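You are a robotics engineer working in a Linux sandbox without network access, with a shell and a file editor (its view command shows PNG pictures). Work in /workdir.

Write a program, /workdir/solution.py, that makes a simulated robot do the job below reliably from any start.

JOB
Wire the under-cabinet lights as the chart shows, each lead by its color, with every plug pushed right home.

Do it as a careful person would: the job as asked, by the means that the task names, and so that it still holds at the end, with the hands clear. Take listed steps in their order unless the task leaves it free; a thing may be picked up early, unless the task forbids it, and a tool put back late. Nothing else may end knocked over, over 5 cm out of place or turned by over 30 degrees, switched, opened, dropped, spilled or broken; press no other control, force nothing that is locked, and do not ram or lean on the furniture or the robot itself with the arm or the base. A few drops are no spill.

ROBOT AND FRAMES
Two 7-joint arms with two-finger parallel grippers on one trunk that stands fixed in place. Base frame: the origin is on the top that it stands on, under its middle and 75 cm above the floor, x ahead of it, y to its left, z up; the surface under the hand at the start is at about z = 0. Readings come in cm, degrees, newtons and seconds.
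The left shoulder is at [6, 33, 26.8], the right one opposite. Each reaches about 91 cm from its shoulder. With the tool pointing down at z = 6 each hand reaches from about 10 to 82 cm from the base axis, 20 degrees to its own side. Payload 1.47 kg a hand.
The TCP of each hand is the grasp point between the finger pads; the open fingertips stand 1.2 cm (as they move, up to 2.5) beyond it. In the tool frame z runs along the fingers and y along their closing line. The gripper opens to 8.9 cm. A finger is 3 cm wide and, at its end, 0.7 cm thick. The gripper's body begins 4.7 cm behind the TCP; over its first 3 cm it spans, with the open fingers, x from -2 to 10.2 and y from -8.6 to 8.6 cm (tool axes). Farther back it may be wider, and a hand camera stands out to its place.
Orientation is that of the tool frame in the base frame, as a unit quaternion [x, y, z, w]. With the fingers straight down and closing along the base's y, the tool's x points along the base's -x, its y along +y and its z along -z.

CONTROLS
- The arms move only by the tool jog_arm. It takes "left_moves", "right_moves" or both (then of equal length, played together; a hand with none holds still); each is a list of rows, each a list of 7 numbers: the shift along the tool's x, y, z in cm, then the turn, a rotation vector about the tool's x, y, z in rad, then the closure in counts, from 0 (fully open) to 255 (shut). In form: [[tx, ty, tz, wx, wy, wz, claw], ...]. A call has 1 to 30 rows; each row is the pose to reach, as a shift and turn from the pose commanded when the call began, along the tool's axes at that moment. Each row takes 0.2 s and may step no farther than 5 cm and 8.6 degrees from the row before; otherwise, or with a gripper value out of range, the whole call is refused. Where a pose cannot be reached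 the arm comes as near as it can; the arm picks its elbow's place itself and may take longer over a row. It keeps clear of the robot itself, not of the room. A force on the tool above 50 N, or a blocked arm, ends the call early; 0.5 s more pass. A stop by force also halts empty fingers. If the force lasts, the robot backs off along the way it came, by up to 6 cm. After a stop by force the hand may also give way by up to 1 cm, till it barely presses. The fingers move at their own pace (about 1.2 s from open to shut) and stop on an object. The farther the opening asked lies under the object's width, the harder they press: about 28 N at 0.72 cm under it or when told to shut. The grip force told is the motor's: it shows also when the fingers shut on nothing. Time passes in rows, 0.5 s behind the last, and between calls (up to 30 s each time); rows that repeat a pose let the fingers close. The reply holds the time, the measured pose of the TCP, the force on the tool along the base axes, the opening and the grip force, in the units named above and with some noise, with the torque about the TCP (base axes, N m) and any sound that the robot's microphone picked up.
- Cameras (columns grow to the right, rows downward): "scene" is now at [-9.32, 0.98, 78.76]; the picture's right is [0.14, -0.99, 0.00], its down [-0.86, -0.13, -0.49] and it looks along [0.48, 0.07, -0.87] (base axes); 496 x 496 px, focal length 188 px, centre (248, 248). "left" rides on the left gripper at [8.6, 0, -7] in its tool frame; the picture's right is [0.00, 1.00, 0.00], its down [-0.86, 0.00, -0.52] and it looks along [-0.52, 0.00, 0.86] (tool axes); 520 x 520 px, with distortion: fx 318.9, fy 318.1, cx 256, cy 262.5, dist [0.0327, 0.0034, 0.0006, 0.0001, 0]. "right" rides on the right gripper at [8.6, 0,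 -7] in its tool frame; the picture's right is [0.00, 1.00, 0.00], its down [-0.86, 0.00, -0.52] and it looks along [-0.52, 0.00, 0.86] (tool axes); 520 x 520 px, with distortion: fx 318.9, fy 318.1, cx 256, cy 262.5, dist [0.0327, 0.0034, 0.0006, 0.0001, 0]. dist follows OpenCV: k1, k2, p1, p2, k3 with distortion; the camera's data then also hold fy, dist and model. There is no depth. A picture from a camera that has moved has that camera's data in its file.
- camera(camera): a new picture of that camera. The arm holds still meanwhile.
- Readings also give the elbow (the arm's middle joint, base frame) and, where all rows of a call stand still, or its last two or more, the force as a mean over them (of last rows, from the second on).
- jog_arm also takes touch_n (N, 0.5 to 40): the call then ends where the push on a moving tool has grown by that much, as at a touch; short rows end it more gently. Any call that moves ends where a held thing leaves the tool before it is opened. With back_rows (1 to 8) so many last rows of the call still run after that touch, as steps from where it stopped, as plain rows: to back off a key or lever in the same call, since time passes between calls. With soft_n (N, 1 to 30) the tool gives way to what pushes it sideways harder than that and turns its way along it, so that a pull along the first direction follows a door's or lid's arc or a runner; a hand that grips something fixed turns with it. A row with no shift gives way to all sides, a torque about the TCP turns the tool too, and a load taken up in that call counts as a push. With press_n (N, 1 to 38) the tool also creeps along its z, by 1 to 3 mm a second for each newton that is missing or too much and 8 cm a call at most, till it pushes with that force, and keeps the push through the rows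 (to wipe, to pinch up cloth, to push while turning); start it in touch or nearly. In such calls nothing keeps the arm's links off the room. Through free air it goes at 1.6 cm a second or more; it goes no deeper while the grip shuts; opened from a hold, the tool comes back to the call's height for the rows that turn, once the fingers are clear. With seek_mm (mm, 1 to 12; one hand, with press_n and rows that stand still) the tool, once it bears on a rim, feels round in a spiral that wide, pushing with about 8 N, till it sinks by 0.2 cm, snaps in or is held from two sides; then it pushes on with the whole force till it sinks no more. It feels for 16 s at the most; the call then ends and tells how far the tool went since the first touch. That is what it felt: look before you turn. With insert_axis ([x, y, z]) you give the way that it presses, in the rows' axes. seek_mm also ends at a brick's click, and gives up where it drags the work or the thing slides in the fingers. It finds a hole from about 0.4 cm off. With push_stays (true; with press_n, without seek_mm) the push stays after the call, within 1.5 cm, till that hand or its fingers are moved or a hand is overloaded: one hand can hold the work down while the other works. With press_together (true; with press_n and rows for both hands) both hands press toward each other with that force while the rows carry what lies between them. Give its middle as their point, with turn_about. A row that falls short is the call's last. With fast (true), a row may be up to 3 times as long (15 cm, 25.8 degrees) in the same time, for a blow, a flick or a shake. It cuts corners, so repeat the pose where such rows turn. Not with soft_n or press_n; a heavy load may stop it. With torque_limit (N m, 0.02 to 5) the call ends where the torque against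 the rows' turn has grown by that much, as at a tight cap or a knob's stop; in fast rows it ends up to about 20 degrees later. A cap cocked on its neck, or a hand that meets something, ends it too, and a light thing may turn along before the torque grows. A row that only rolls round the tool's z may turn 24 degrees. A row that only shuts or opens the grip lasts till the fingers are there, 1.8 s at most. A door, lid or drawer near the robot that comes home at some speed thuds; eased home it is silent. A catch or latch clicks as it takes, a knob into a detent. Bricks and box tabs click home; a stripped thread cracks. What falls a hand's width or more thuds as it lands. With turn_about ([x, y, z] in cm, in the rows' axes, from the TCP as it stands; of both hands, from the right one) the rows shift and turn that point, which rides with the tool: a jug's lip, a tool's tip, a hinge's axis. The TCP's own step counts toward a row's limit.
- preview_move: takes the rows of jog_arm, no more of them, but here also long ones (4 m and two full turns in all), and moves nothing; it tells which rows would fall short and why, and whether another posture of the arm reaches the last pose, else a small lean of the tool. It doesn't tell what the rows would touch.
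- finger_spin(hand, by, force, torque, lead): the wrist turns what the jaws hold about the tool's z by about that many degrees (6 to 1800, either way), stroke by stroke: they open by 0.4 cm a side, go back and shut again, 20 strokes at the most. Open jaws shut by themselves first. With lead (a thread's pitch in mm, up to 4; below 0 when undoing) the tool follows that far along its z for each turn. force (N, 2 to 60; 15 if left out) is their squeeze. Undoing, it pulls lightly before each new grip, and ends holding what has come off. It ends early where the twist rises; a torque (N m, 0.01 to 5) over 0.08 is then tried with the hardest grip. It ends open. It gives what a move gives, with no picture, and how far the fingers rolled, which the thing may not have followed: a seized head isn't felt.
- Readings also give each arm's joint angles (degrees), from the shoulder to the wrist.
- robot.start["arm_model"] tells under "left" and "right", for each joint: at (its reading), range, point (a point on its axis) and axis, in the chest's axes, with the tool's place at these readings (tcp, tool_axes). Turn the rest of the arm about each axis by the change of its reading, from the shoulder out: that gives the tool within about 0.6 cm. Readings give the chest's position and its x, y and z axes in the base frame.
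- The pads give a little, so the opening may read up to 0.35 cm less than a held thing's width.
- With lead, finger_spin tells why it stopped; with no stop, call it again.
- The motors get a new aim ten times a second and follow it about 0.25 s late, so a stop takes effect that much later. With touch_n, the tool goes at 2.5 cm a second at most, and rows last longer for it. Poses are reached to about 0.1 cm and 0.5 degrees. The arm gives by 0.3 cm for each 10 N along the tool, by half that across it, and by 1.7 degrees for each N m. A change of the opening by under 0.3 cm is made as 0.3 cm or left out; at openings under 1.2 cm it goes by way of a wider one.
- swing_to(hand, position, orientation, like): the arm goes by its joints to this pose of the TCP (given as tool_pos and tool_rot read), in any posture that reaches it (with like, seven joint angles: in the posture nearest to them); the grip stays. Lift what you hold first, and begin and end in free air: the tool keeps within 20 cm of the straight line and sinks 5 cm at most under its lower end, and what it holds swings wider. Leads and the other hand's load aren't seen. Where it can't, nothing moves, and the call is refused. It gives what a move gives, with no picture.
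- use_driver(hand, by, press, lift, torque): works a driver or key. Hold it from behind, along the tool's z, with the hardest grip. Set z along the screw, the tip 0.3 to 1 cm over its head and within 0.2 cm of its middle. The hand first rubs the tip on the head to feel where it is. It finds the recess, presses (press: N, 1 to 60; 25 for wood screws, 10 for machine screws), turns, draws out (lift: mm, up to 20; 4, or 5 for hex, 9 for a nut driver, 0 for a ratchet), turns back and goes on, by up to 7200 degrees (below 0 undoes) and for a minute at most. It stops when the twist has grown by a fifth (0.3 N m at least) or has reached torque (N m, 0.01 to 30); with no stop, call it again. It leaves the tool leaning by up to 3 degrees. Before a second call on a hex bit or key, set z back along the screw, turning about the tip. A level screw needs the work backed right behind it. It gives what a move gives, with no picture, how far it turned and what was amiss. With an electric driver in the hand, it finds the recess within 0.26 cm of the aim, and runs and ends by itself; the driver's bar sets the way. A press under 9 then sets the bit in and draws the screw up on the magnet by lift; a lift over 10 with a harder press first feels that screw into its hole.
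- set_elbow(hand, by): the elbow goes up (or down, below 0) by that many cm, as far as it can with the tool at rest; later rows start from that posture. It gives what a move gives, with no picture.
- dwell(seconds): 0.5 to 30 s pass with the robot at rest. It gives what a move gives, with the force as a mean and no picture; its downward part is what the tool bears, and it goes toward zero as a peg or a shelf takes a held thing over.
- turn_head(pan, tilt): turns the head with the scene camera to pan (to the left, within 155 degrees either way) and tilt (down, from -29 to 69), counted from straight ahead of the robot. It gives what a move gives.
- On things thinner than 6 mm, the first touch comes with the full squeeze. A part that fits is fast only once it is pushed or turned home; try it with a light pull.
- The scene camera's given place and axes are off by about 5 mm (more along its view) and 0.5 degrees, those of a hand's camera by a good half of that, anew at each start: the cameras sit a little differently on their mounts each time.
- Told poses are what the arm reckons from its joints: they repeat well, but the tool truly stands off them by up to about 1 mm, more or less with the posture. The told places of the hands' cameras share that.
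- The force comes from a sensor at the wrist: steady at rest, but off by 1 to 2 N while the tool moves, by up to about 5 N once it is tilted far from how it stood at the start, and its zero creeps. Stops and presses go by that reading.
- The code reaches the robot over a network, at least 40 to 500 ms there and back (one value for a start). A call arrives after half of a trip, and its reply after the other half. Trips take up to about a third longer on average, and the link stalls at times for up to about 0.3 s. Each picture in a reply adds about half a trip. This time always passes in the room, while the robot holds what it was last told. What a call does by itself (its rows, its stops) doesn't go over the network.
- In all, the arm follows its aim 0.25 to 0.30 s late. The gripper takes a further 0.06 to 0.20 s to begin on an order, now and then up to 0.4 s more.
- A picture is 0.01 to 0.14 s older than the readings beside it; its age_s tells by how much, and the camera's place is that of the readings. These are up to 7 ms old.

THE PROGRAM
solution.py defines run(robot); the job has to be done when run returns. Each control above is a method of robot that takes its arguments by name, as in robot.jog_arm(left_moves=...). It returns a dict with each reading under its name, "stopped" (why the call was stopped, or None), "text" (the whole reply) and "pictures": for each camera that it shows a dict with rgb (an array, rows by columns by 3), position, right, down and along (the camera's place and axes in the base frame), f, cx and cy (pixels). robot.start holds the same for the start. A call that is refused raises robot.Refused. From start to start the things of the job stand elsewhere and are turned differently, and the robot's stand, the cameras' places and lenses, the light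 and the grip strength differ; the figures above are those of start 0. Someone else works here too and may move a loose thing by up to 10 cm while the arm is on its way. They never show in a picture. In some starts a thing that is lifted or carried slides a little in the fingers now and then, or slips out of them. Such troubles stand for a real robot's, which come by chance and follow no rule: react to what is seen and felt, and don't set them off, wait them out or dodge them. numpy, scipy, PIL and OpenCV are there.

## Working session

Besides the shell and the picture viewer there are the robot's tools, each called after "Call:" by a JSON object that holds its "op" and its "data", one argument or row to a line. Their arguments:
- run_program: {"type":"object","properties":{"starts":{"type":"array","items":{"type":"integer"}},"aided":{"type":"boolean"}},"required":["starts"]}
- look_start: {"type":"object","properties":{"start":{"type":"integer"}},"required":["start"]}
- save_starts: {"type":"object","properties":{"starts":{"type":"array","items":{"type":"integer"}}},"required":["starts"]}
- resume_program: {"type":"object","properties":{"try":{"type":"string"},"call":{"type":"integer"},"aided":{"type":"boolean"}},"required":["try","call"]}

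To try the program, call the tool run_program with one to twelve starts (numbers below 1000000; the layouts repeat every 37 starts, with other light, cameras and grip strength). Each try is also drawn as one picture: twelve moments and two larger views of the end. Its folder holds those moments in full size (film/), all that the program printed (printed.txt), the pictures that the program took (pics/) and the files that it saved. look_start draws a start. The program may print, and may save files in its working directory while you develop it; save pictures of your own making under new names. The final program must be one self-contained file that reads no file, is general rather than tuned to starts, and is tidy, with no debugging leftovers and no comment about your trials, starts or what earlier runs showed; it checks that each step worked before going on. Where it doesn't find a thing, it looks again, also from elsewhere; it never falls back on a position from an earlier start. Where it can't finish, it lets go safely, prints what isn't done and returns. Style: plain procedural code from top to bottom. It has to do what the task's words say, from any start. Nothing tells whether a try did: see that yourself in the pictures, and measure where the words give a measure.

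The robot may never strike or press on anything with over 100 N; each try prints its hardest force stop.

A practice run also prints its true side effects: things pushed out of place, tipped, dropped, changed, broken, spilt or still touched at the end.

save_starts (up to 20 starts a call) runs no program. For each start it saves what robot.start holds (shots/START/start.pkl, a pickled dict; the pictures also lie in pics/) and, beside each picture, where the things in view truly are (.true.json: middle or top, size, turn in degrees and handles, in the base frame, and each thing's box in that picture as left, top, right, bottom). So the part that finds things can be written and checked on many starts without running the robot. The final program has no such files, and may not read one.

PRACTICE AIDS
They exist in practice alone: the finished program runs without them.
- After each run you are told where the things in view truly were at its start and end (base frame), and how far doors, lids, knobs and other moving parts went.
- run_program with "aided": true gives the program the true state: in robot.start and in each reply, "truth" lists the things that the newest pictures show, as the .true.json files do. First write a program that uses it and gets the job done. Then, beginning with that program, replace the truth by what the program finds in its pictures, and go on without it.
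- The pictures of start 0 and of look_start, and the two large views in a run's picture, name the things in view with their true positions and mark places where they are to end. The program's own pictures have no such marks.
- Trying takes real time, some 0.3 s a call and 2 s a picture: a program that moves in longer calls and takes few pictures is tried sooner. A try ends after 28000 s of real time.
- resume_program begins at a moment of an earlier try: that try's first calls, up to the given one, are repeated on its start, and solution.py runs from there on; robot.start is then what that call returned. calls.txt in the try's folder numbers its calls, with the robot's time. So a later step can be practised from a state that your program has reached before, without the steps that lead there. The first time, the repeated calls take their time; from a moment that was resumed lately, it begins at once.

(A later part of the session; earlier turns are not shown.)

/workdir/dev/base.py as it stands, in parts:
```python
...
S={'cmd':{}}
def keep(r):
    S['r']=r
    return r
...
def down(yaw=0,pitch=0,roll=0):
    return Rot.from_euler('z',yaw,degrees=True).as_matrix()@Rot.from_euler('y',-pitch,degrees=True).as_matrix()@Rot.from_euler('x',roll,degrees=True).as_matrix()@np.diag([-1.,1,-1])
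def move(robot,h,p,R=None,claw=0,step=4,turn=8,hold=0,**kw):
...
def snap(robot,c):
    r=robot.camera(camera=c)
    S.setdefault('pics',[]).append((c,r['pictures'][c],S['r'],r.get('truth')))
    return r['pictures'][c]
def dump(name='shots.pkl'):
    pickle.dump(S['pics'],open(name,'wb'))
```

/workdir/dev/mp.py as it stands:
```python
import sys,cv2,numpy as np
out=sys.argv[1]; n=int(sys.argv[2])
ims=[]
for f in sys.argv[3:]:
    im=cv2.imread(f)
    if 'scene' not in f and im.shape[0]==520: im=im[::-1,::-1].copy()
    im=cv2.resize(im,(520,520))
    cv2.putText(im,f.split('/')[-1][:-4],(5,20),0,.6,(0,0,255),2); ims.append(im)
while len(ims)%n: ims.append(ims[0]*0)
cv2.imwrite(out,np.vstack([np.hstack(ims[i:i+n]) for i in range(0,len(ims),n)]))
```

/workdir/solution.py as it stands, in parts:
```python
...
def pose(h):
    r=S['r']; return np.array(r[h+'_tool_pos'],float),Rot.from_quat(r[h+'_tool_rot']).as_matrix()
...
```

View /workdir/dev/m1.png

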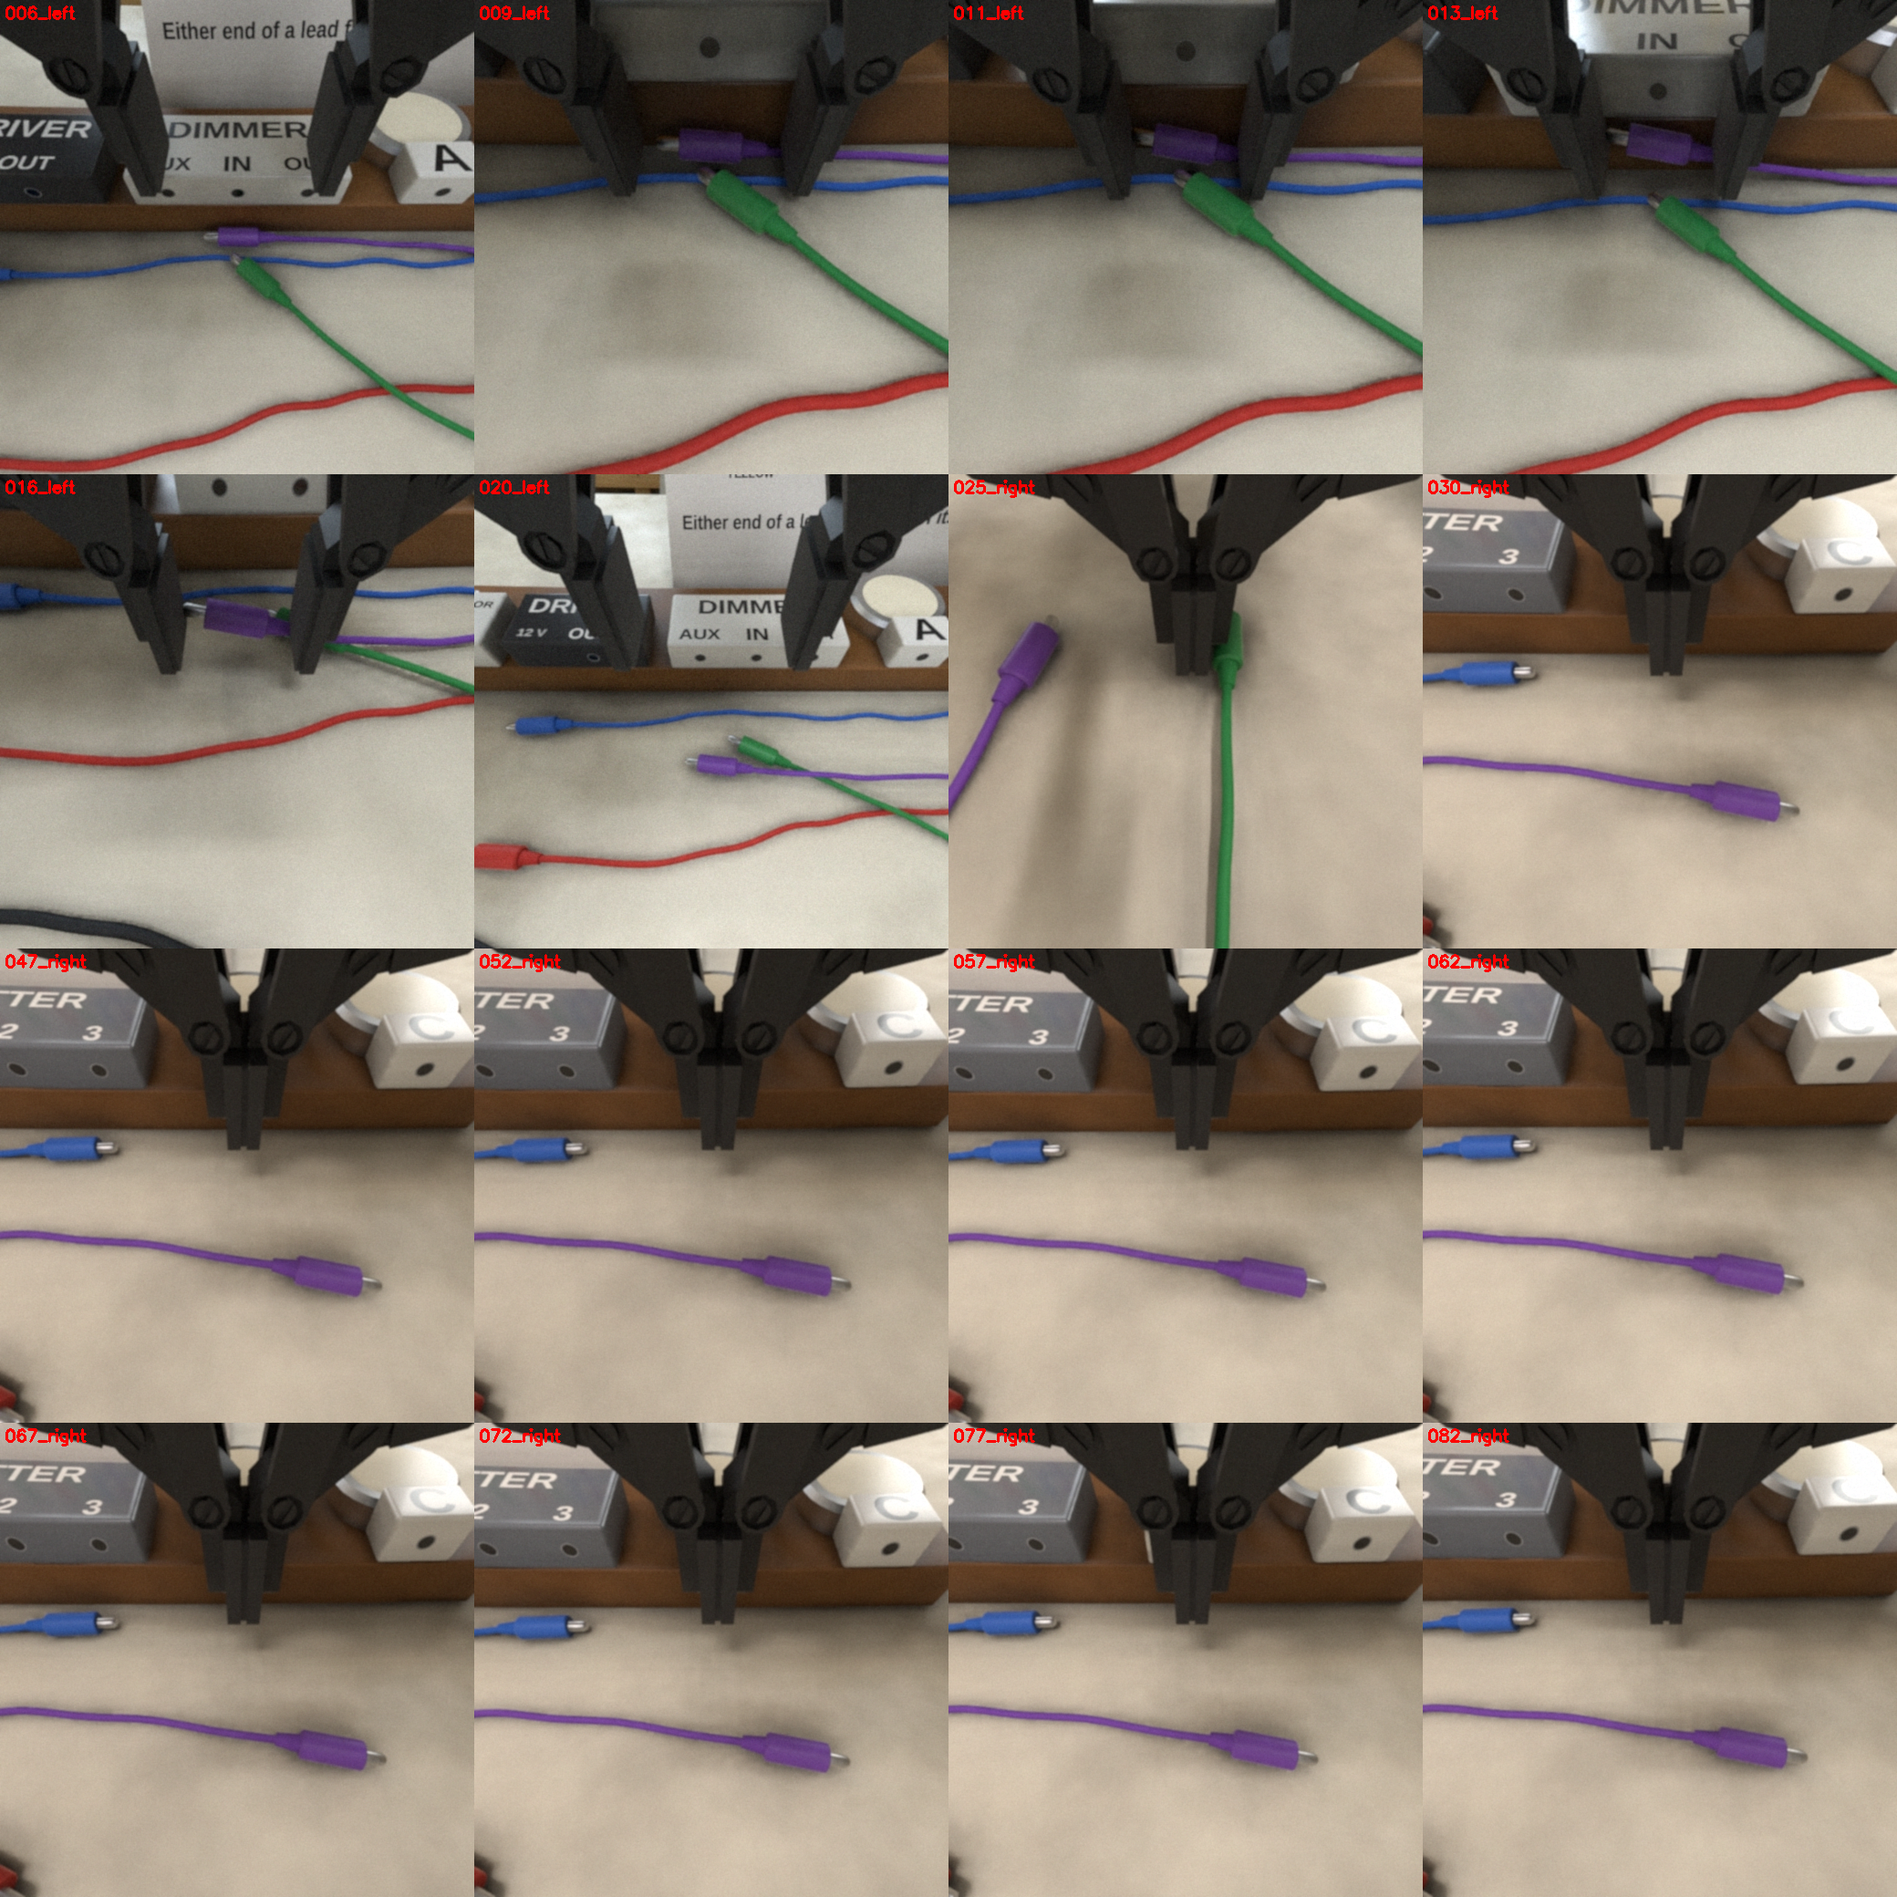

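```bash
cd /workdir; sed -i "s/^    print(h,np.round(p,2).*/    if S.get('v',1): print(h[0],np.round(q,2),'F',r[h+'_wrist_force'],r[h+'_grip_width'],(r['stopped'] or '')[:40],[l for l in r['text'].split('\\\\n') if 'hear' in l])/" dev/base.py; cat dev/base.py > solution.py; cat >> solution.py <<'E'
def run(robot):
    keep(robot.start)
    S['v']=0
    yaw=170+90-360; d=np.array([np.cos(np.radians(yaw)),np.sin(np.radians(yaw)),0])
    g=np.array([33,-22.5,2.9])-.45*d
    move(robot,'right',g+[0,0,5],down(yaw),claw=185,hold=1)
    move(robot,'right',g,down(yaw),claw=185,step=1,hold=1)
    move(robot,'right',g,claw=255,hold=1); snap(robot,'right')
    move(robot,'right',g+[0,0,6],claw=255)
    P=np.array([42.5-1.8,-17.52,4.2+2.3])
    move(robot,'right',P+[-4,0,2],down(0),claw=255)
    for off in [(0,0),(.2,0),(-.2,0),(0,.2),(0,-.2),(.3,0),(0,.3),(-.4,0),(0,-.4)]:
        print('OFF',off)
        Q=P+[0,*off]; S['v']=0
        move(robot,'right',Q+[-1.6,0,0],down(0),claw=255,hold=1); snap(robot,'right'); S['v']=1
        r=move(robot,'right',Q+[.9,0,0],down(0),claw=255,step=.15,hold=2)
        if off==(0,0):
            for k in np.arange(0,-1,-.15): move(robot,'right',Q+[k,0,0],down(0),claw=255,hold=1)
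        r=move(robot,'right',Q+[-2,0,0],down(0),claw=255,step=.3)
        if r['right_grip_width']<1: break
    dump()
E
```

```text
(no output)
```

Call:
{"op": "run_program", "data": {
  "starts": [0],
  "aided": true
}}

```text
start 0: the program ran to its end; ended at 94 s after 49 calls; force stops 0; side effects: led purple lead b is still touched; picture: runs/007_start0/film.png
truly, at the start (base frame, cm): black lead middle [24.6, 24.9, 0.2]; black plug middle [29.8, 45.3, 0.6], turned -12.0 degrees; yellow lead middle [20.8, 2.5, 0.3]; red lead middle [32.0, 12.5, 0.2]; red plug middle [30.8, 33.4, 0.6], turned -4.0 degrees; red plug middle [29.9, -7.9, 0.6], turned 158.0 degrees; green lead middle [30.0, -1.1, 0.3]; green plug middle [39.0, 17.3, 0.6], turned -43.0 degrees; green plug middle [27.4, -21.7, 0.6], turned 180.0 degrees; blue lead middle [40.2, 12.9, 0.2]; blue plug middle [39.2, 33.9, 0.6], turned 3.0 degrees; blue plug middle [40.6, -8.2, 0.6], turned -178.0 degrees; purple lead middle [38.3, -2.2, 0.3]; purple plug middle [41.8, 18.4, 0.6], turned -1.0 degrees; purple plug middle [33.0, -22.5, 0.6], turned 170.0 degrees; wiring chart middle [64.0, 4.5, 13.3], turned -89.0 degrees
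truly, at the end (base frame, cm): black lead middle [24.6, 24.9, 0.2]; black plug middle [29.8, 45.3, 0.6], turned -12.0 degrees; yellow lead middle [20.8, 2.5, 0.3]; red lead middle [32.0, 12.5, 0.2]; red plug middle [30.8, 33.4, 0.6], turned -4.0 degrees; red plug middle [29.9, -7.9, 0.6], turned 158.0 degrees; green lead middle [30.0, -1.1, 0.3]; green plug middle [39.0, 17.3, 0.6], turned -43.0 degrees; blue lead middle [40.1, 12.9, 0.2]; blue plug middle [39.2, 33.9, 0.6], turned 3.0 degrees; blue plug middle [40.6, -8.2, 0.6], turned -178.0 degrees; purple lead middle [35.0, -2.3, 0.7]; purple plug middle [41.3, 17.1, 0.6], turned -18.0 degrees; purple plug middle [38.6, -17.5, 4.1], turned -66.0 degrees; wiring chart middle [64.0, 4.5, 13.3], turned -89.0 degrees
OFF (0, 0)
r [ 40.75 -17.5    6.5 ] F [-19.5, -0.8, 9.0] 1.24  ['heard: snap']
r [ 40.7  -17.52   6.46] F [-1.2, -0.3, -0.8] 1.24  []
r [ 40.7  -17.52   6.46] F [2.6, 0.2, -4.1] 1.24  []
r [ 40.67 -17.53   6.43] F [6.8, -0.6, -6.4] 1.24  []
r [ 40.57 -17.52   6.42] F [7.1, -0.6, -6.1] 1.24  []
r [ 40.46 -17.53   6.45] F [7.1, -0.1, -6.2] 1.24  []
r [ 39.87 -17.49   6.43] F [-1.7, -1.0, -1.4] 1.24  ['heard: pop']
r [ 39.85 -17.49   6.44] F [-0.9, -0.5, -3.0] 1.24  []
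r [ 38.71 -17.47   6.51] F [0.0, -0.3, -0.3] 1.24  []
OFF (0.2, 0)
r [ 40.77 -17.48   6.46] F [-19.5, -5.4, 11.2] 1.24  ['heard: snap']
r [ 38.68 -17.31   6.49] F [0.2, -0.5, 0.2] 1.24  ['heard: pop']
OFF (-0.2, 0)
r [ 40.76 -17.54   6.46] F [-17.3, 3.3, 5.9] 1.24  ['heard: snap']
r [ 38.69 -17.68   6.52] F [0.2, -0.5, -0.3] 1.24  ['heard: pop']
OFF (0, 0.2)
r [ 40.79 -17.53   6.51] F [-18.7, -0.4, 5.6] 1.24  ['heard: snap']
r [ 38.74 -17.49   6.74] F [0.3, -0.5, -0.5] 1.24  ['heard: pop']
OFF (0, -0.2)
r [ 40.45 -17.53   6.07] F [-23.1, 0.5, 6.9] 1.2  []
r [ 38.74 -17.52   6.3 ] F [0.5, -0.5, -0.2] 1.2  []
OFF (0.3, 0)
r [ 40.48 -17.5    6.07] F [-21.0, -4.0, 3.4] 1.2  []
r [ 38.74 -17.16   6.52] F [0.5, -0.3, -0.1] 1.24  []
OFF (0, 0.3)
r [ 40.32 -17.54   6.37] F [-23.6, 1.3, 3.2] 1.2  []
r [ 38.74 -17.5    6.84] F [0.3, -0.1, -0.4] 1.2  []
OFF (-0.4, 0)
r [ 40.47 -17.92   6.05] F [-19.5, 1.6, 2.1] 1.2  []
r [ 38.73 -17.89   6.47] F [0.5, -0.5, 0.0] 1.2  []
OFF (0, -0.4)
r [ 40.66 -17.49   5.69] F [-16.4, 0.5, 0.2] 1.2  []
r [ 38.69 -17.52   6.1 ] F [0.1, -0.3, -0.5] 1.2  []
```

```bash
cd /workdir; cat > dev/kin.py <<'E'
import pickle,numpy as np
from scipy.spatial.transform import Rotation as Rot
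from scipy.optimize import least_squares
st=pickle.load(open('shots/20/start.pkl','rb')); M=st['arm_model']; C=np.array(st['chest position'])
def down(yaw=0,pitch=0,roll=0):
    return Rot.from_euler('ZYX',[yaw,-pitch,roll],degrees=True).as_matrix()@np.diag([-1.,1,-1])
def fk(h,q):
    m=M[h]; R=np.eye(3); t=np.zeros(3); pts=[]
    for a,p,ax,qq in zip(m['at'],m['point'],m['axis'],q):
        p=np.array(p); pts.append(R@p+t+C)
        r=Rot.from_rotvec(np.array(ax)/np.linalg.norm(ax)*np.radians(qq-a)).as_matrix()
        t=t+R@(p-r@p); R=R@r
    return R@np.array(m['tcp'])+t+C,R@np.array(m['tool_axes']).T,np.array(pts)
def ik(h,p,R,q0,ew=0):
    lo,hi=np.array(M[h]['range']).T
    def f(q):
        a,b,P=fk(h,q); return np.r_[a-p,30*Rot.from_matrix(b@R.T).as_rotvec(),ew*(P[3,2]-70)]
    s=least_squares(f,np.clip(q0,lo+3,hi-3),bounds=(lo+2,hi-2)); return s.x,np.linalg.norm(s.fun[:6])
def chartd(P):
    pts=np.vstack([np.linspace(P[i],P[i+1],10) for i in range(1,6)])
    ridge=np.array([[x,-30,26.5] for x in np.linspace(22,80,60)])
    return np.linalg.norm(pts[:,None]-ridge,axis=2).min()
if __name__=='__main__':
  np.set_printoptions(precision=0,suppress=True,linewidth=150)
  for h,q0 in(('right',[20,50,0,60,0,60,-70]),('left',[30,50,0,60,0,60,120])):
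    for x in (84,75,68,60,40,20):
        for roll in range(0,61,5):
            R=down(-90,0,roll); p=np.array([x,-8.5+1.0,4.2])-R@[-0,0,2.]
            q,e=ik(h,p,R,q0,.002)
            if e<.05:
                P=fk(h,q)[2]; print(h,x,roll,q,P[3],P[4],round(chartd(P),1)); 
                if x>70:
                    R=down(-90,0,roll+10); q,e=ik(h,np.array([x,-8.5+1.0,4.2])-R@[-0,0,2.],R,q,.002);P=fk(h,q)[2]; print('  +10',q,P[3],P[4],round(chartd(P),1))
                break
        else: print(h,x,'no',e)
E
python3 dev/kin.py
```

```text
right 84 25 [ 21.  74.  -4.  36.  -7.  47. -65.] [ 34. -23.  30.] [ 66. -11.  25.] 5.7
  +10 [ 22.  64.  -4.  60. -20.  25. -53.] [ 33. -23.  35.] [ 64. -12.  23.] 8.1
right 75 5 [ 21.  66.  -0.  43.  -2.  66. -69.] [ 33. -23.  34.] [ 66. -10.  30.] 7.5
  +10 [ 22.  54.  -1.  69.  -7.  44. -64.] [ 31. -23.  40.] [ 62. -11.  28.] 10.3
right 68 0 [ 22.  50.  -0.  70.   0.  60. -68.] [ 30. -23.  41.] [ 61. -10.  31.] 10.9
right 60 0 [ 25.  35.  -0.  96.   0.  49. -65.] [ 25. -24.  48.] [ 53. -11.  31.] 13.7
right 40 0 [ 37.   8.  -0. 138.   0.  34. -53.] [ 14. -27.  55.] [ 34. -12.  31.] 16.3
right 20 0 [ 61. -15.  -0. 165.  -0.  31. -29.] [  5. -35.  56.] [ 16. -14.  31.] 16.3
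left 84 55 [ 39.  85. -27.  32. -26.  23. 157.] [31. 16. 25.] [60. -1. 17.] 25.8
  +10 [ 48.  88. -52.  42. -18.  12. 173.] [29. 14. 24.] [59.  0. 15.] 27.1
left 75 25 [ 35.  67.  -4.  47. -15.  46. 133.] [30. 16. 33.] [59. -2. 26.] 23.5
  +10 [ 36.  61.  -4.  63. -32.  30. 149.] [29. 17. 36.] [57. -1. 24.] 24.0
left 68 5 [ 34.  71.  -1.  33.  -2.  72. 125.] [30. 16. 31.] [59. -3. 30.] 23.1
left 60 0 [ 37.  52.  -0.  68.  -0.  61. 127.] [27. 17. 41.] [54. -3. 31.] 23.1
left 40 0 [ 50.  24.  -0. 114.   0.  42. 140.] [17. 20. 51.] [35. -2. 31.] 23.1
left 20 0 [ 71.   9.   0. 137.  -0.  34. 161.] [ 9. 24. 55.] [18. -0. 31.] 23.2
```

```bash
cd /workdir; mkdir -p src; cat > src/10_head.py <<'E'
"""Wire the under-cabinet lights as the chart shows.

Lengths are in cm and angles in degrees. The rail frame has s along the rail (to the right,
seen from the front), t into the rail and z up, from the foot of the middle of its front.
A tool pose is (position, (yaw, pitch, roll)): with all angles zero the fingers point down
and a held plug points along the base's x, away from the hand camera.
"""
import cv2
import numpy as np
from scipy.optimize import least_squares, minimize
from scipy.spatial.transform import Rotation

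# The rail: its ports from left to right, and its devices (from s, to s, depth, grey level).
PORT_S = np.array([-32.4, -23.4, -16.2, -12.4, -8.6, -1.4, 5.5, 9.2, 13.0, 16.7, 23.6, 31.9])
PORT_NAMES = ["sensor OUT", "driver OUT", "dimmer AUX", "dimmer IN", "dimmer OUT", "light A",
              "splitter IN", "splitter 1", "splitter 2", "splitter 3", "light B", "light C"]
DEVICES = [(-34.8, -30.1, 5.0, 222), (-28.7, -20.0, 5.0, 56), (-18.2, -6.6, 5.0, 222), (-3.2, 0.4, 2.6, 222),
           (3.7, 18.6, 5.0, 113), (21.8, 25.4, 2.6, 222), (30.1, 33.7, 2.6, 222)]
RAIL_HALF, RAIL_DEPTH, BOARD_TOP, DEVICE_TOP, PORT_Z = 36.5, 9.0, 3.0, 5.4, 4.2

COLORS = ["red", "yellow", "green", "blue", "purple", "black"]
SIDE = {"left": 1, "right": -1}
OPEN, SHUT = 8.9, 0.0
UP = np.array([0.0, 0.0, 1.0])


# ---------------------------------------------------------------- geometry

def heading(yaw):
    return np.array([np.cos(np.radians(yaw)), np.sin(np.radians(yaw)), 0.0])


def bearing(vector):
    return float(np.degrees(np.arctan2(vector[1], vector[0])))


def wrap(angle):
    return (angle + 180.0) % 360.0 - 180.0


def tool_axes(angles):
    yaw, pitch, roll = angles
    return Rotation.from_euler("ZYX", [yaw, -pitch, roll], degrees=True).as_matrix() @ np.diag([-1.0, 1.0, -1.0])


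def rail_axes(rail):
    return np.array([heading(rail["yaw"] - 90), heading(rail["yaw"]), UP])


def from_rail(rail, s, t, z=0.0):
    return rail["origin"] + np.stack(np.broadcast_arrays(s, t, z), -1) @ rail_axes(rail)


def to_rail(rail, points):
    return (points - rail["origin"]) @ rail_axes(rail).T


def project(picture, points):
    """Pixel places of points in the base frame."""
    rays = np.asarray(points, float) - picture["position"]
    depth = np.maximum(rays @ picture["along"], 1e-3)
    x = np.clip(rays @ picture["right"] / depth, -3, 3)
    y = np.clip(rays @ picture["down"] / depth, -3, 3)
    k1, k2, p1, p2, k3 = picture.get("dist", np.zeros(5))
    r2 = x * x + y * y
    gain = 1 + r2 * (k1 + r2 * (k2 + r2 * k3))
    u = x * gain + 2 * p1 * x * y + p2 * (r2 + 2 * x * x)
    v = y * gain + 2 * p2 * x * y + p1 * (r2 + 2 * y * y)
    return np.stack([picture["f"] * u + picture["cx"], picture.get("fy", picture["f"]) * v + picture["cy"]], -1)


def sample(picture, image, points):
    """The values of an image at a grid of points in the base frame; zero outside the picture."""
    return cv2.remap(image, project(picture, points).astype(np.float32), None, cv2.INTER_LINEAR)


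def remount(picture, error):
    """The picture with its camera shifted and turned by an error of the mount."""
    axes = np.stack([picture["right"], picture["down"], picture["along"]], 1)
    right, down, along = (axes @ Rotation.from_rotvec(error[3:]).as_matrix()).T
    return dict(picture, position=picture["position"] + axes @ error[:3], right=right, down=down, along=along)

E
cat > src/20_motion.py <<'E'

# ---------------------------------------------------------------- moving

def measured(job, hand):
    """The tool's pose as it reads, with the yaw counted on from the one last aimed at."""
    axes = Rotation.from_quat(job["reading"][hand + "_tool_rot"]).as_matrix() @ np.diag([-1.0, 1.0, -1.0])
    yaw, pitch, roll = Rotation.from_matrix(axes).as_euler("ZYX", degrees=True)
    last = job["aim"][hand][1][0] if hand in job["aim"] else 0.0
    return np.array(job["reading"][hand + "_tool_pos"], float), np.array([last + wrap(yaw - last), -pitch, roll])


def claw(opening):
    return 255.0 if opening <= SHUT else float(np.clip(250 - 27.9 * opening, 0, 255) if opening < OPEN else 0)


def row(start, pose, opening):
    axes = tool_axes(start[1])
    turn = Rotation.from_matrix(axes.T @ tool_axes(pose[1])).as_rotvec()
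    return [float(x) for x in (*(axes.T @ (pose[0] - start[0])), *turn, claw(opening))]


def between(start, goal, share):
    return start[0] + share * (goal[0] - start[0]), start[1] + share * (goal[1] - start[1])


def jog(job, goals, step=4.0, hold=0, **options):
    """Take one hand or both straight to their poses. Tells whether they got there unhindered."""
    starts = {hand: job["aim"][hand] for hand in goals}
    goals = {hand: (np.array(p, float), np.array(a, float)) for hand, (p, a) in goals.items()}
    count = max(max(np.linalg.norm(goals[h][0] - starts[h][0]) / step,
                    np.abs(goals[h][1] - starts[h][1]).sum() / 8.3, 1) for h in goals)
    shares = np.linspace(0, 1, int(np.ceil(count)) + 1)[1:]
    job["heard"] = ""
    for part in np.array_split(shares, int(np.ceil(len(shares) / 20))):
        part = [*part, *[1.0] * (hold if part[-1] == 1 else 0)]
        moves = {h + "_moves": [row(job["aim"][h], between(starts[h], goals[h], k), job["opening"][h]) for k in part]
                 for h in goals}
        reply = job["reading"] = job["robot"].jog_arm(**moves, **options)
        job["heard"] += str(reply.get("heard", ""))
        arrived = not reply["stopped"]
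        for hand in goals:
            first = job["aim"][hand][1]
            job["aim"][hand] = aim = between(starts[hand], goals[hand], part[-1])
            if reply["stopped"]:
                job["aim"][hand] = aim[0], (first + aim[1]) / 2
                job["aim"][hand] = measured(job, hand)
            position, angles = measured(job, hand)
            arrived &= np.linalg.norm(position - aim[0]) < 1.5 and np.abs(angles - aim[1]).max() < 4
        if not arrived:
            return False
    return True


def move(job, hand, position, angles=None, **options):
    return jog(job, {hand: (position, job["aim"][hand][1] if angles is None else angles)}, **options)


def look(job, hand):
    picture = job["robot"].camera(camera=hand)["pictures"][hand]
    return remount(picture, job["mount"][hand])


def viewing_pose(target, angles, distance, below):
    """The pose in which the hand camera has the target at that distance, so far below its axis."""
    axes = tool_axes(angles)
    slope = np.radians(31.15 - below)
    sight = axes @ [-np.sin(slope), 0.0, np.cos(slope)]
    return target - distance * sight - axes @ [8.6, 0.0, -7.0], np.array(angles, float)

E
cat > src/30_rail.py <<'E'

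# ---------------------------------------------------------------- the rail

def rail_features(rgb):
    logs = np.log(cv2.GaussianBlur(rgb.astype(np.float32), (0, 0), 1) + 8)
    return np.dstack([logs.mean(2), 2 * (logs[..., 0] - logs[..., 2])])


def rail_template(cell):
    s, t = np.meshgrid(np.arange(-40, 40, cell / 2), np.arange(-3, 12, cell / 2))
    image = np.full(s.shape + (3,), (190, 185, 172), np.float32)
    image[(np.abs(s) < RAIL_HALF) & (t > -2.2) & (t < RAIL_DEPTH - 1.5)] = 105, 65, 35
    for first, last, depth, grey in DEVICES:
        if depth < 3:
            image[np.hypot(s - (first + last) / 2, t - 5.2) < 3.2] = 200, 195, 180
        image[(s > first) & (s < last) & (t > -1.2) & (t < depth)] = grey
    return rail_features(cv2.resize(image, None, fx=0.5, fy=0.5, interpolation=cv2.INTER_AREA))


def match_rail(picture, centre, yaws, span, cell):
    """The best match of the rail's top view near a centre, as (score, rail)."""
    template = rail_template(cell)
    s, t = np.meshgrid(np.arange(-40 - span, 40 + span, cell), np.arange(-3 - span, 12 + span, cell))
    best = -1.0, None
    for yaw in yaws:
        frame = {"origin": centre, "yaw": yaw}
        view = sample(picture, picture["rgb"], from_rail(frame, s, t, DEVICE_TOP))
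        scores = cv2.matchTemplate(rail_features(view), template, cv2.TM_CCOEFF_NORMED)
        _, score, _, (i, j) = cv2.minMaxLoc(scores)
        if score > best[0]:
            best = score, {"origin": from_rail(frame, i * cell - span, j * cell - span), "yaw": yaw}
    return best


def rail_in_scene(picture):
    _, rail = match_rail(picture, np.array([45.0, 0.0, 0.0]), np.arange(-180, 180, 3.0), 36, 0.75)
    return match_rail(picture, rail["origin"], rail["yaw"] + np.arange(-3, 3.1, 0.25), 3, 0.25)

E
cat > dev/collect.py <<'E'
import pickle
def run(robot):
    job={"robot":robot,"reading":robot.start,"aim":{},"opening":{h:OPEN for h in SIDE},"mount":{h:np.zeros(6) for h in SIDE}}
    for h in SIDE: job["aim"][h]=measured(job,h)
    sc,rail=rail_in_scene(robot.start["pictures"]["scene"]); print(sc,rail)
    D={'rail':rail,'pics':[]}
    def snap(h,tag):
        r=robot.camera(camera=h); D['pics'].append((tag,h,r['pictures'][h],r.get('truth'),job['reading']))
    park={h:(np.array([22,52*SIDE[h],30.]),np.array([90.*SIDE[h],0,0])) for h in SIDE}
    Y=rail['yaw']
    ok=jog(job,{h:viewing_pose(from_rail(rail,-22*SIDE[h],-5.5),(Y,-31,0),36,0) for h in SIDE},hold=1)
    for h in SIDE: snap(h,'survey')
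    ok=[ok,jog(job,park)]
    print([job['reading'][h+'_joint angles'] for h in SIDE])
    for h in SIDE:
        g=SIDE[h]; s0=-12.4 if g>0 else 18
        if g<0:
            ok.append(move(job,h,*viewing_pose(from_rail(rail,0,18,17),(Y,15,0),36,5),hold=1)); snap(h,'chart')
        for ds,yaw,pitch,dist,below in [(0,0,20,22,10),(0,35*g,30,20,10),(0,-25*g,30,20,10),(0,0,0,17,-5),(-12*g,0,35,19,10),(12*g,0,35,19,10)]:
            ok.append(move(job,h,*viewing_pose(from_rail(rail,s0+ds,0,4.2),(Y+yaw,pitch,0),dist,below),hold=1)); snap(h,'cal')
        ok.append(jog(job,{h:park[h]}))
    print([int(o) for o in ok],[job['reading'][h+'_joint angles'] for h in SIDE])
    pickle.dump(D,open('data.pkl','wb'))
E
cat src/*.py dev/collect.py > solution.py
```

```text
(no output)
```

Call:
{"op": "run_program", "data": {
  "starts": [3,8,9,13,16,25],
  "aided": true
}}

```text
start 3: the program ran to its end; ended at 49 s after 32 calls; force stops 0; side effects: none; picture: runs/008_start3/film.png
truly, at the start (base frame, cm): black lead middle [19.9, 7.1, 0.2]; black plug middle [18.6, 28.1, 0.6], turned 4.0 degrees; black plug middle [21.2, -14.0, 0.6], turned -176.0 degrees; yellow lead middle [22.3, -10.7, 0.2]; yellow plug middle [22.9, 10.4, 0.6], turned -1.0 degrees; yellow plug middle [21.8, -31.7, 0.6], turned 179.0 degrees; red lead middle [29.1, -3.8, 0.2]; red plug middle [30.8, 17.2, 0.6], turned -5.0 degrees; red plug middle [27.3, -24.8, 0.6], turned 175.0 degrees; green lead middle [31.5, -10.9, 0.2]; green plug middle [31.8, 10.1, 0.6], turned -3.0 degrees; green plug middle [32.1, -32.0, 0.6], turned -177.0 degrees; blue lead middle [37.9, 0.1, 0.2]; blue plug middle [40.8, 20.9, 0.6], turned -8.0 degrees; blue plug middle [35.3, -20.8, 0.6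], turned 172.0 degrees; purple lead middle [39.0, -8.2, 0.2]
truly, at the end (base frame, cm): black lead middle [19.9, 7.1, 0.2]; black plug middle [18.6, 28.1, 0.6], turned 4.0 degrees; black plug middle [21.2, -14.0, 0.6], turned -176.0 degrees; yellow lead middle [22.3, -10.7, 0.2]; yellow plug middle [22.9, 10.4, 0.6], turned -1.0 degrees; yellow plug middle [21.8, -31.7, 0.6], turned 179.0 degrees; red lead middle [29.1, -3.8, 0.2]; red plug middle [30.8, 17.2, 0.6], turned -5.0 degrees; red plug middle [27.3, -24.8, 0.6], turned 175.0 degrees; green lead middle [31.5, -10.9, 0.2]; green plug middle [31.8, 10.1, 0.6], turned -3.0 degrees; green plug middle [32.1, -32.0, 0.6], turned -177.0 degrees; blue lead middle [37.9, 0.1, 0.2]; blue plug middle [35.3, -20.8, 0.6], turned 172.0 degrees; purple lead middle [39.0, -8.2, 0.2]; purple plug middle [41.7, 12.7, 0.6], turned -4.0 degrees
0.7037690281867981 {'origin': array([42.75884043, -3.23698685,  0.        ]), 'yaw': np.float64(-1.0)}
[[-9.5, -53.9, -25.6, 141.9, -20.4, 89.2, -114.9], [4.6, -60.0, -32.4, 140.8, -27.7, 94.3, -105.3]]
[1, 1, 1, 1, 1, 1, 1, 1, 1, 1, 1, 1, 1, 1, 1, 1, 1] [[-1.5, -57.0, -29.7, 141.3, -24.7, 91.8, -109.4], [2.6, -58.9, -31.6, 140.9, -26.7, 93.4, -106.5]]

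start 8: the program ran to its end; ended at 49 s after 32 calls; force stops 0; side effects: none; picture: runs/008_start8/film.png
truly, at the start (base frame, cm): black lead middle [17.5, -12.9, 0.2]; black plug middle [18.9, 8.1, 0.6], turned -4.0 degrees; black plug middle [16.1, -33.9, 0.6], turned 176.0 degrees; yellow lead middle [24.7, -27.4, 0.2]; yellow plug middle [24.5, -6.3, 0.6], turned 0.0 degrees; yellow plug middle [24.9, -48.5, 0.6], turned -180.0 degrees; red lead middle [35.1, -3.2, 0.3]; red plug middle [30.4, 17.4, 0.6], turned 13.0 degrees; red plug middle [40.4, -23.6, 0.6], turned -170.0 degrees; green lead middle [35.7, -32.0, 0.2]; green plug middle [30.0, -11.6, 0.6], turned 15.0 degrees; green plug middle [41.1, -52.3, 0.6], turned -166.0 degrees; blue lead middle [36.2, -8.0, 0.3]; blue plug middle [40.2, 12.6, 0.6], turned -9.0 degrees; blue plug middle [33.5, -28.8, 0.6], turned 174.0 degrees; purple lead middle [36.9, -24.9, 0.3]
truly, at the end (base frame, cm): black lead middle [17.5, -12.9, 0.2]; black plug middle [18.9, 8.1, 0.6], turned -4.0 degrees; yellow lead middle [24.7, -27.4, 0.2]; yellow plug middle [24.5, -6.3, 0.6], turned 0.0 degrees; yellow plug middle [24.9, -48.5, 0.6], turned -180.0 degrees; red lead middle [35.1, -3.2, 0.3]; red plug middle [30.4, 17.4, 0.6], turned 13.0 degrees; red plug middle [40.4, -23.6, 0.6], turned -170.0 degrees; green lead middle [35.7, -32.0, 0.2]; green plug middle [30.0, -11.6, 0.6], turned 15.0 degrees; green plug middle [41.1, -52.3, 0.6], turned -166.0 degrees; blue lead middle [36.2, -8.0, 0.3]; blue plug middle [40.2, 12.6, 0.6], turned -9.0 degrees; blue plug middle [33.5, -28.8, 0.6], turned 174.0 degrees; purple lead middle [36.9, -24.9, 0.3]; purple plug middle [41.1,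 -4.3, 0.6], turned -19.0 degrees
0.6787922978401184 {'origin': array([ 42.75333665, -13.24020422,   0.        ]), 'yaw': np.float64(-0.75)}
[[-28.6, -48.6, -14.3, 142.7, -10.7, 85.0, -127.3], [14.6, -65.8, -35.9, 139.9, -32.8, 99.3, -98.0]]
[1, 1, 1, 1, 1, 1, 1, 1, 1, 1, 1, 1, 1, 1, 1, 1, 1] [[-123.0, 95.6, 145.8, 134.5, -47.8, 131.1, -65.3], [18.4, -68.3, -36.9, 139.5, -34.7, 101.6, -94.8]]

start 9: the program ran to its end; ended at 52 s after 32 calls; force stops 0; side effects: none; picture: runs/008_start9/film.png
truly, at the start (base frame, cm): black lead middle [16.5, 20.8, 0.2]; black plug middle [16.5, -0.3, 0.6], turned 180.0 degrees; yellow lead middle [23.0, 2.8, 0.2]; red lead middle [26.0, 15.5, 0.2]; red plug middle [26.1, 36.6, 0.6], turned 0.0 degrees; green lead middle [29.6, 15.5, 0.2]; green plug middle [30.0, 36.6, 0.6], turned -1.0 degrees; blue lead middle [39.9, 24.0, 0.2]; blue plug middle [38.7, 45.1, 0.6], turned 3.0 degrees; blue plug middle [41.4, 3.0, 0.6], turned -175.0 degrees; purple lead middle [40.9, 1.1, 0.2]; purple plug middle [41.2, 22.1, 0.6], turned -1.0 degrees; purple plug middle [40.7, -20.0, 0.6], turned 179.0 degrees; wiring chart middle [62.5, 15.4, 13.3], turned -89.0 degrees
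truly, at the end (base frame, cm): black lead middle [16.5, 20.8, 0.2]; black plug middle [16.5, -0.3, 0.6], turned 180.0 degrees; yellow lead middle [23.0, 2.8, 0.2]; red lead middle [26.0, 15.5, 0.2]; green lead middle [29.6, 15.5, 0.2]; green plug middle [30.0, 36.6, 0.6], turned -1.0 degrees; blue lead middle [39.9, 24.0, 0.2]; blue plug middle [41.4, 3.0, 0.6], turned -175.0 degrees; purple lead middle [40.9, 1.1, 0.2]; purple plug middle [41.2, 22.1, 0.6], turned -1.0 degrees; purple plug middle [40.7, -20.0, 0.6], turned 179.0 degrees
0.7159873843193054 {'origin': array([42.50109321, 16.00108845,  0.        ]), 'yaw': np.float64(-0.25)}
[[45.8, 79.4, -141.5, 137.5, 41.5, 112.6, 163.0], [-22.3, -49.5, -18.2, 142.2, -13.7, 86.2, -123.5]]
[1, 1, 0, 0, 0, 0, 0, 0, 0, 1, 1, 1, 1, 1, 1, 1, 1] [[31.3, 50.4, -113.1, 100.9, 33.4, 105.3, 166.0], [-124.0, 95.2, 145.6, 134.6, -47.7, 130.2, -65.9]]

start 13: the program ran to its end; ended at 51 s after 32 calls; force stops 0; side effects: none; picture: runs/008_start13/film.png
truly, at the start (base frame, cm): black lead middle [17.1, -17.1, 0.2]; black plug middle [15.1, 3.8, 0.6], turned 6.0 degrees; yellow lead middle [35.6, -29.9, 0.4]; yellow plug middle [41.4, -9.8, 0.7], turned -21.0 degrees; red lead middle [27.8, -10.8, 0.2]; red plug middle [28.8, 10.3, 0.6], turned -3.0 degrees; green lead middle [31.7, -19.1, 0.2]; green plug middle [31.0, 1.9, 0.6], turned 2.0 degrees; blue lead middle [40.3, -13.4, 0.3]; blue plug middle [40.8, 7.6, 0.6], turned 0.0 degrees; blue plug middle [40.4, -34.4, 0.6], turned 178.0 degrees; purple lead middle [39.2, -24.1, 0.3]; purple plug middle [39.7, -3.1, 0.6], turned -1.0 degrees; purple plug middle [38.5, -45.1, 0.6], turned 178.0 degrees; wiring chart middle [62.2, -18.6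, 13.3], turned -92.0 degrees
truly, at the end (base frame, cm): black lead middle [17.1, -17.1, 0.2]; black plug middle [15.1, 3.8, 0.6], turned 6.0 degrees; yellow lead middle [35.6, -29.9, 0.4]; yellow plug middle [41.4, -9.8, 0.7], turned -21.0 degrees; yellow plug middle [30.6, -50.4, 0.6], turned 166.0 degrees; red lead middle [27.8, -10.8, 0.2]; red plug middle [28.8, 10.3, 0.6], turned -3.0 degrees; green lead middle [31.7, -19.1, 0.2]; green plug middle [31.9, -40.2, 0.6], turned 178.0 degrees; blue lead middle [40.3, -13.4, 0.3]; blue plug middle [40.4, -34.4, 0.6], turned 178.0 degrees; purple lead middle [39.2, -24.1, 0.3]; purple plug middle [39.7, -3.1, 0.6], turned -1.0 degrees; purple plug middle [38.5, -45.1, 0.6], turned 178.0 degrees
0.6940900683403015 {'origin': array([ 42.75000714, -13.49672752,   0.        ]), 'yaw': np.float64(-0.25)}
[[-10.9, -53.2, -24.9, 141.9, -19.8, 88.7, -115.9], [-133.7, -79.5, 38.6, 137.6, 41.5, 112.4, 163.3]]
[1, 1, 1, 0, 0, 0, 0, 0, 0, 1, 1, 0, 0, 0, 0, 0, 0] [[64.6, -10.9, -90.9, 104.2, -12.1, 81.5, -134.1], [-123.7, -54.4, 50.6, 124.7, 35.5, 97.3, 171.8]]

start 16: the program ran to its end; ended at 53 s after 32 calls; force stops 0; side effects: none; picture: runs/008_start16/film.png
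truly, at the start (base frame, cm): black lead middle [18.2, 4.8, 0.2]; black plug middle [20.1, 25.7, 0.6], turned -5.0 degrees; yellow lead middle [22.8, -11.0, 0.2]; yellow plug middle [25.0, 9.9, 0.6], turned -6.0 degrees; yellow plug middle [20.6, -32.0, 0.6], turned 174.0 degrees; red lead middle [27.1, 2.3, 0.2]; red plug middle [26.3, 23.4, 0.6], turned 2.0 degrees; green lead middle [41.1, -1.7, 0.2]; green plug middle [41.6, 19.4, 0.6], turned -1.0 degrees; green plug middle [40.6, -22.8, 0.6], turned 179.0 degrees; blue lead middle [39.0, 8.7, 0.3]; blue plug middle [38.4, 29.7, 0.6], turned 1.0 degrees; blue plug middle [41.6, -12.2, 0.7], turned -168.0 degrees; purple lead middle [38.6, -11.0, 0.2]; purple plug middle [39.5, 10.0, 0.6], turned -1.0 degrees; purple plug middle [37.6, -32.1, 0.6], turned 178.0 degrees
truly, at the end (base frame, cm): black lead middle [18.2, 4.8, 0.2]; black plug middle [20.1, 25.7, 0.6], turned -5.0 degrees; yellow lead middle [22.8, -11.0, 0.2]; yellow plug middle [20.6, -32.0, 0.6], turned 174.0 degrees; red lead middle [27.1, 2.3, 0.2]; green lead middle [41.1, -1.7, 0.2]; blue lead middle [39.0, 8.7, 0.3]; blue plug middle [41.6, -12.2, 0.7], turned -168.0 degrees; purple lead middle [38.6, -11.0, 0.2]; purple plug middle [39.5, 10.0, 0.6], turned -1.0 degrees
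0.6902845501899719 {'origin': array([41.75000238, -4.49890917,  0.        ]), 'yaw': np.float64(-0.25)}
[[6.8, -61.1, -33.3, 140.5, -28.9, 95.3, -103.8], [10.7, -63.1, -34.6, 140.1, -30.7, 97.3, -100.9]]
[1, 1, 1, 1, 1, 1, 1, 1, 1, 1, 1, 1, 1, 1, 1, 1, 1] [[15.4, -66.3, -36.2, 139.7, -33.3, 99.7, -97.4], [8.5, -62.0, -34.0, 140.4, -29.7, 96.2, -102.6]]

start 25: the program ran to its end; ended at 47 s after 32 calls; force stops 0; side effects: none; picture: runs/008_start25/film.png
truly, at the start (base frame, cm): black lead middle [22.6, 9.6, 0.4]; black plug middle [25.5, 30.4, 0.6], turned -11.0 degrees; black plug middle [22.6, -11.3, 0.6], turned -174.0 degrees; yellow lead middle [21.8, -3.2, 0.3]; yellow plug middle [24.3, 17.5, 0.6], turned -16.0 degrees; red lead middle [27.8, -3.6, 0.2]; red plug middle [29.5, 17.4, 0.6], turned -5.0 degrees; red plug middle [26.1, -24.6, 0.6], turned 175.0 degrees; green lead middle [37.7, -22.9, 0.4]; green plug middle [30.6, -4.3, 0.6], turned 46.0 degrees; green plug middle [37.5, -43.7, 0.6], turned 177.0 degrees; blue lead middle [34.3, 6.1, 0.2]; blue plug middle [33.6, 27.1, 0.6], turned 2.0 degrees; blue plug middle [34.9, -15.0, 0.6], turned -178.0 degrees; purple lead middle [40.4, -14.8, 0.2]; purple plug middle [40.7, 6.3, 0.6], turned 0.0 degrees
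truly, at the end (base frame, cm): black lead middle [22.6, 9.6, 0.4]; black plug middle [22.6, -11.3, 0.6], turned -174.0 degrees; yellow lead middle [21.8, -3.2, 0.3]; yellow plug middle [24.3, 17.5, 0.6], turned -16.0 degrees; red lead middle [27.8, -3.6, 0.2]; green lead middle [37.7, -22.9, 0.4]; green plug middle [37.5, -43.7, 0.6], turned 177.0 degrees; blue lead middle [34.3, 6.1, 0.2]; blue plug middle [34.9, -15.0, 0.6], turned -178.0 degrees; purple lead middle [40.4, -14.8, 0.2]; purple plug middle [40.7, 6.3, 0.6], turned 0.0 degrees
0.673551619052887 {'origin': array([42.75002856, -3.7434551 ,  0.        ]), 'yaw': np.float64(-0.5)}
[[4.8, -60.2, -32.6, 140.7, -27.8, 94.4, -105.2], [0.4, -57.6, -30.6, 141.1, -25.5, 92.4, -108.3]]
[1, 1, 1, 1, 1, 1, 1, 1, 1, 1, 1, 1, 1, 1, 1, 1, 1] [[14.4, -65.2, -36.0, 139.7, -32.6, 99.1, -98.0], [3.9, -59.5, -32.4, 140.8, -27.4, 93.9, -105.8]]
```

```bash
cd /workdir; R=$(ls -d runs/* | tail -1); python3 dev/mp.py dev/m1.png 5 $(ls $R/pics/*.png | grep -v 000_); python3 -c "
import cv2; im=cv2.imread('dev/m1.png'); cv2.imwrite('dev/m1.png',cv2.resize(im,None,fx=.7,fy=.7,interpolation=cv2.INTER_AREA))"
```

```text
(no output)
```

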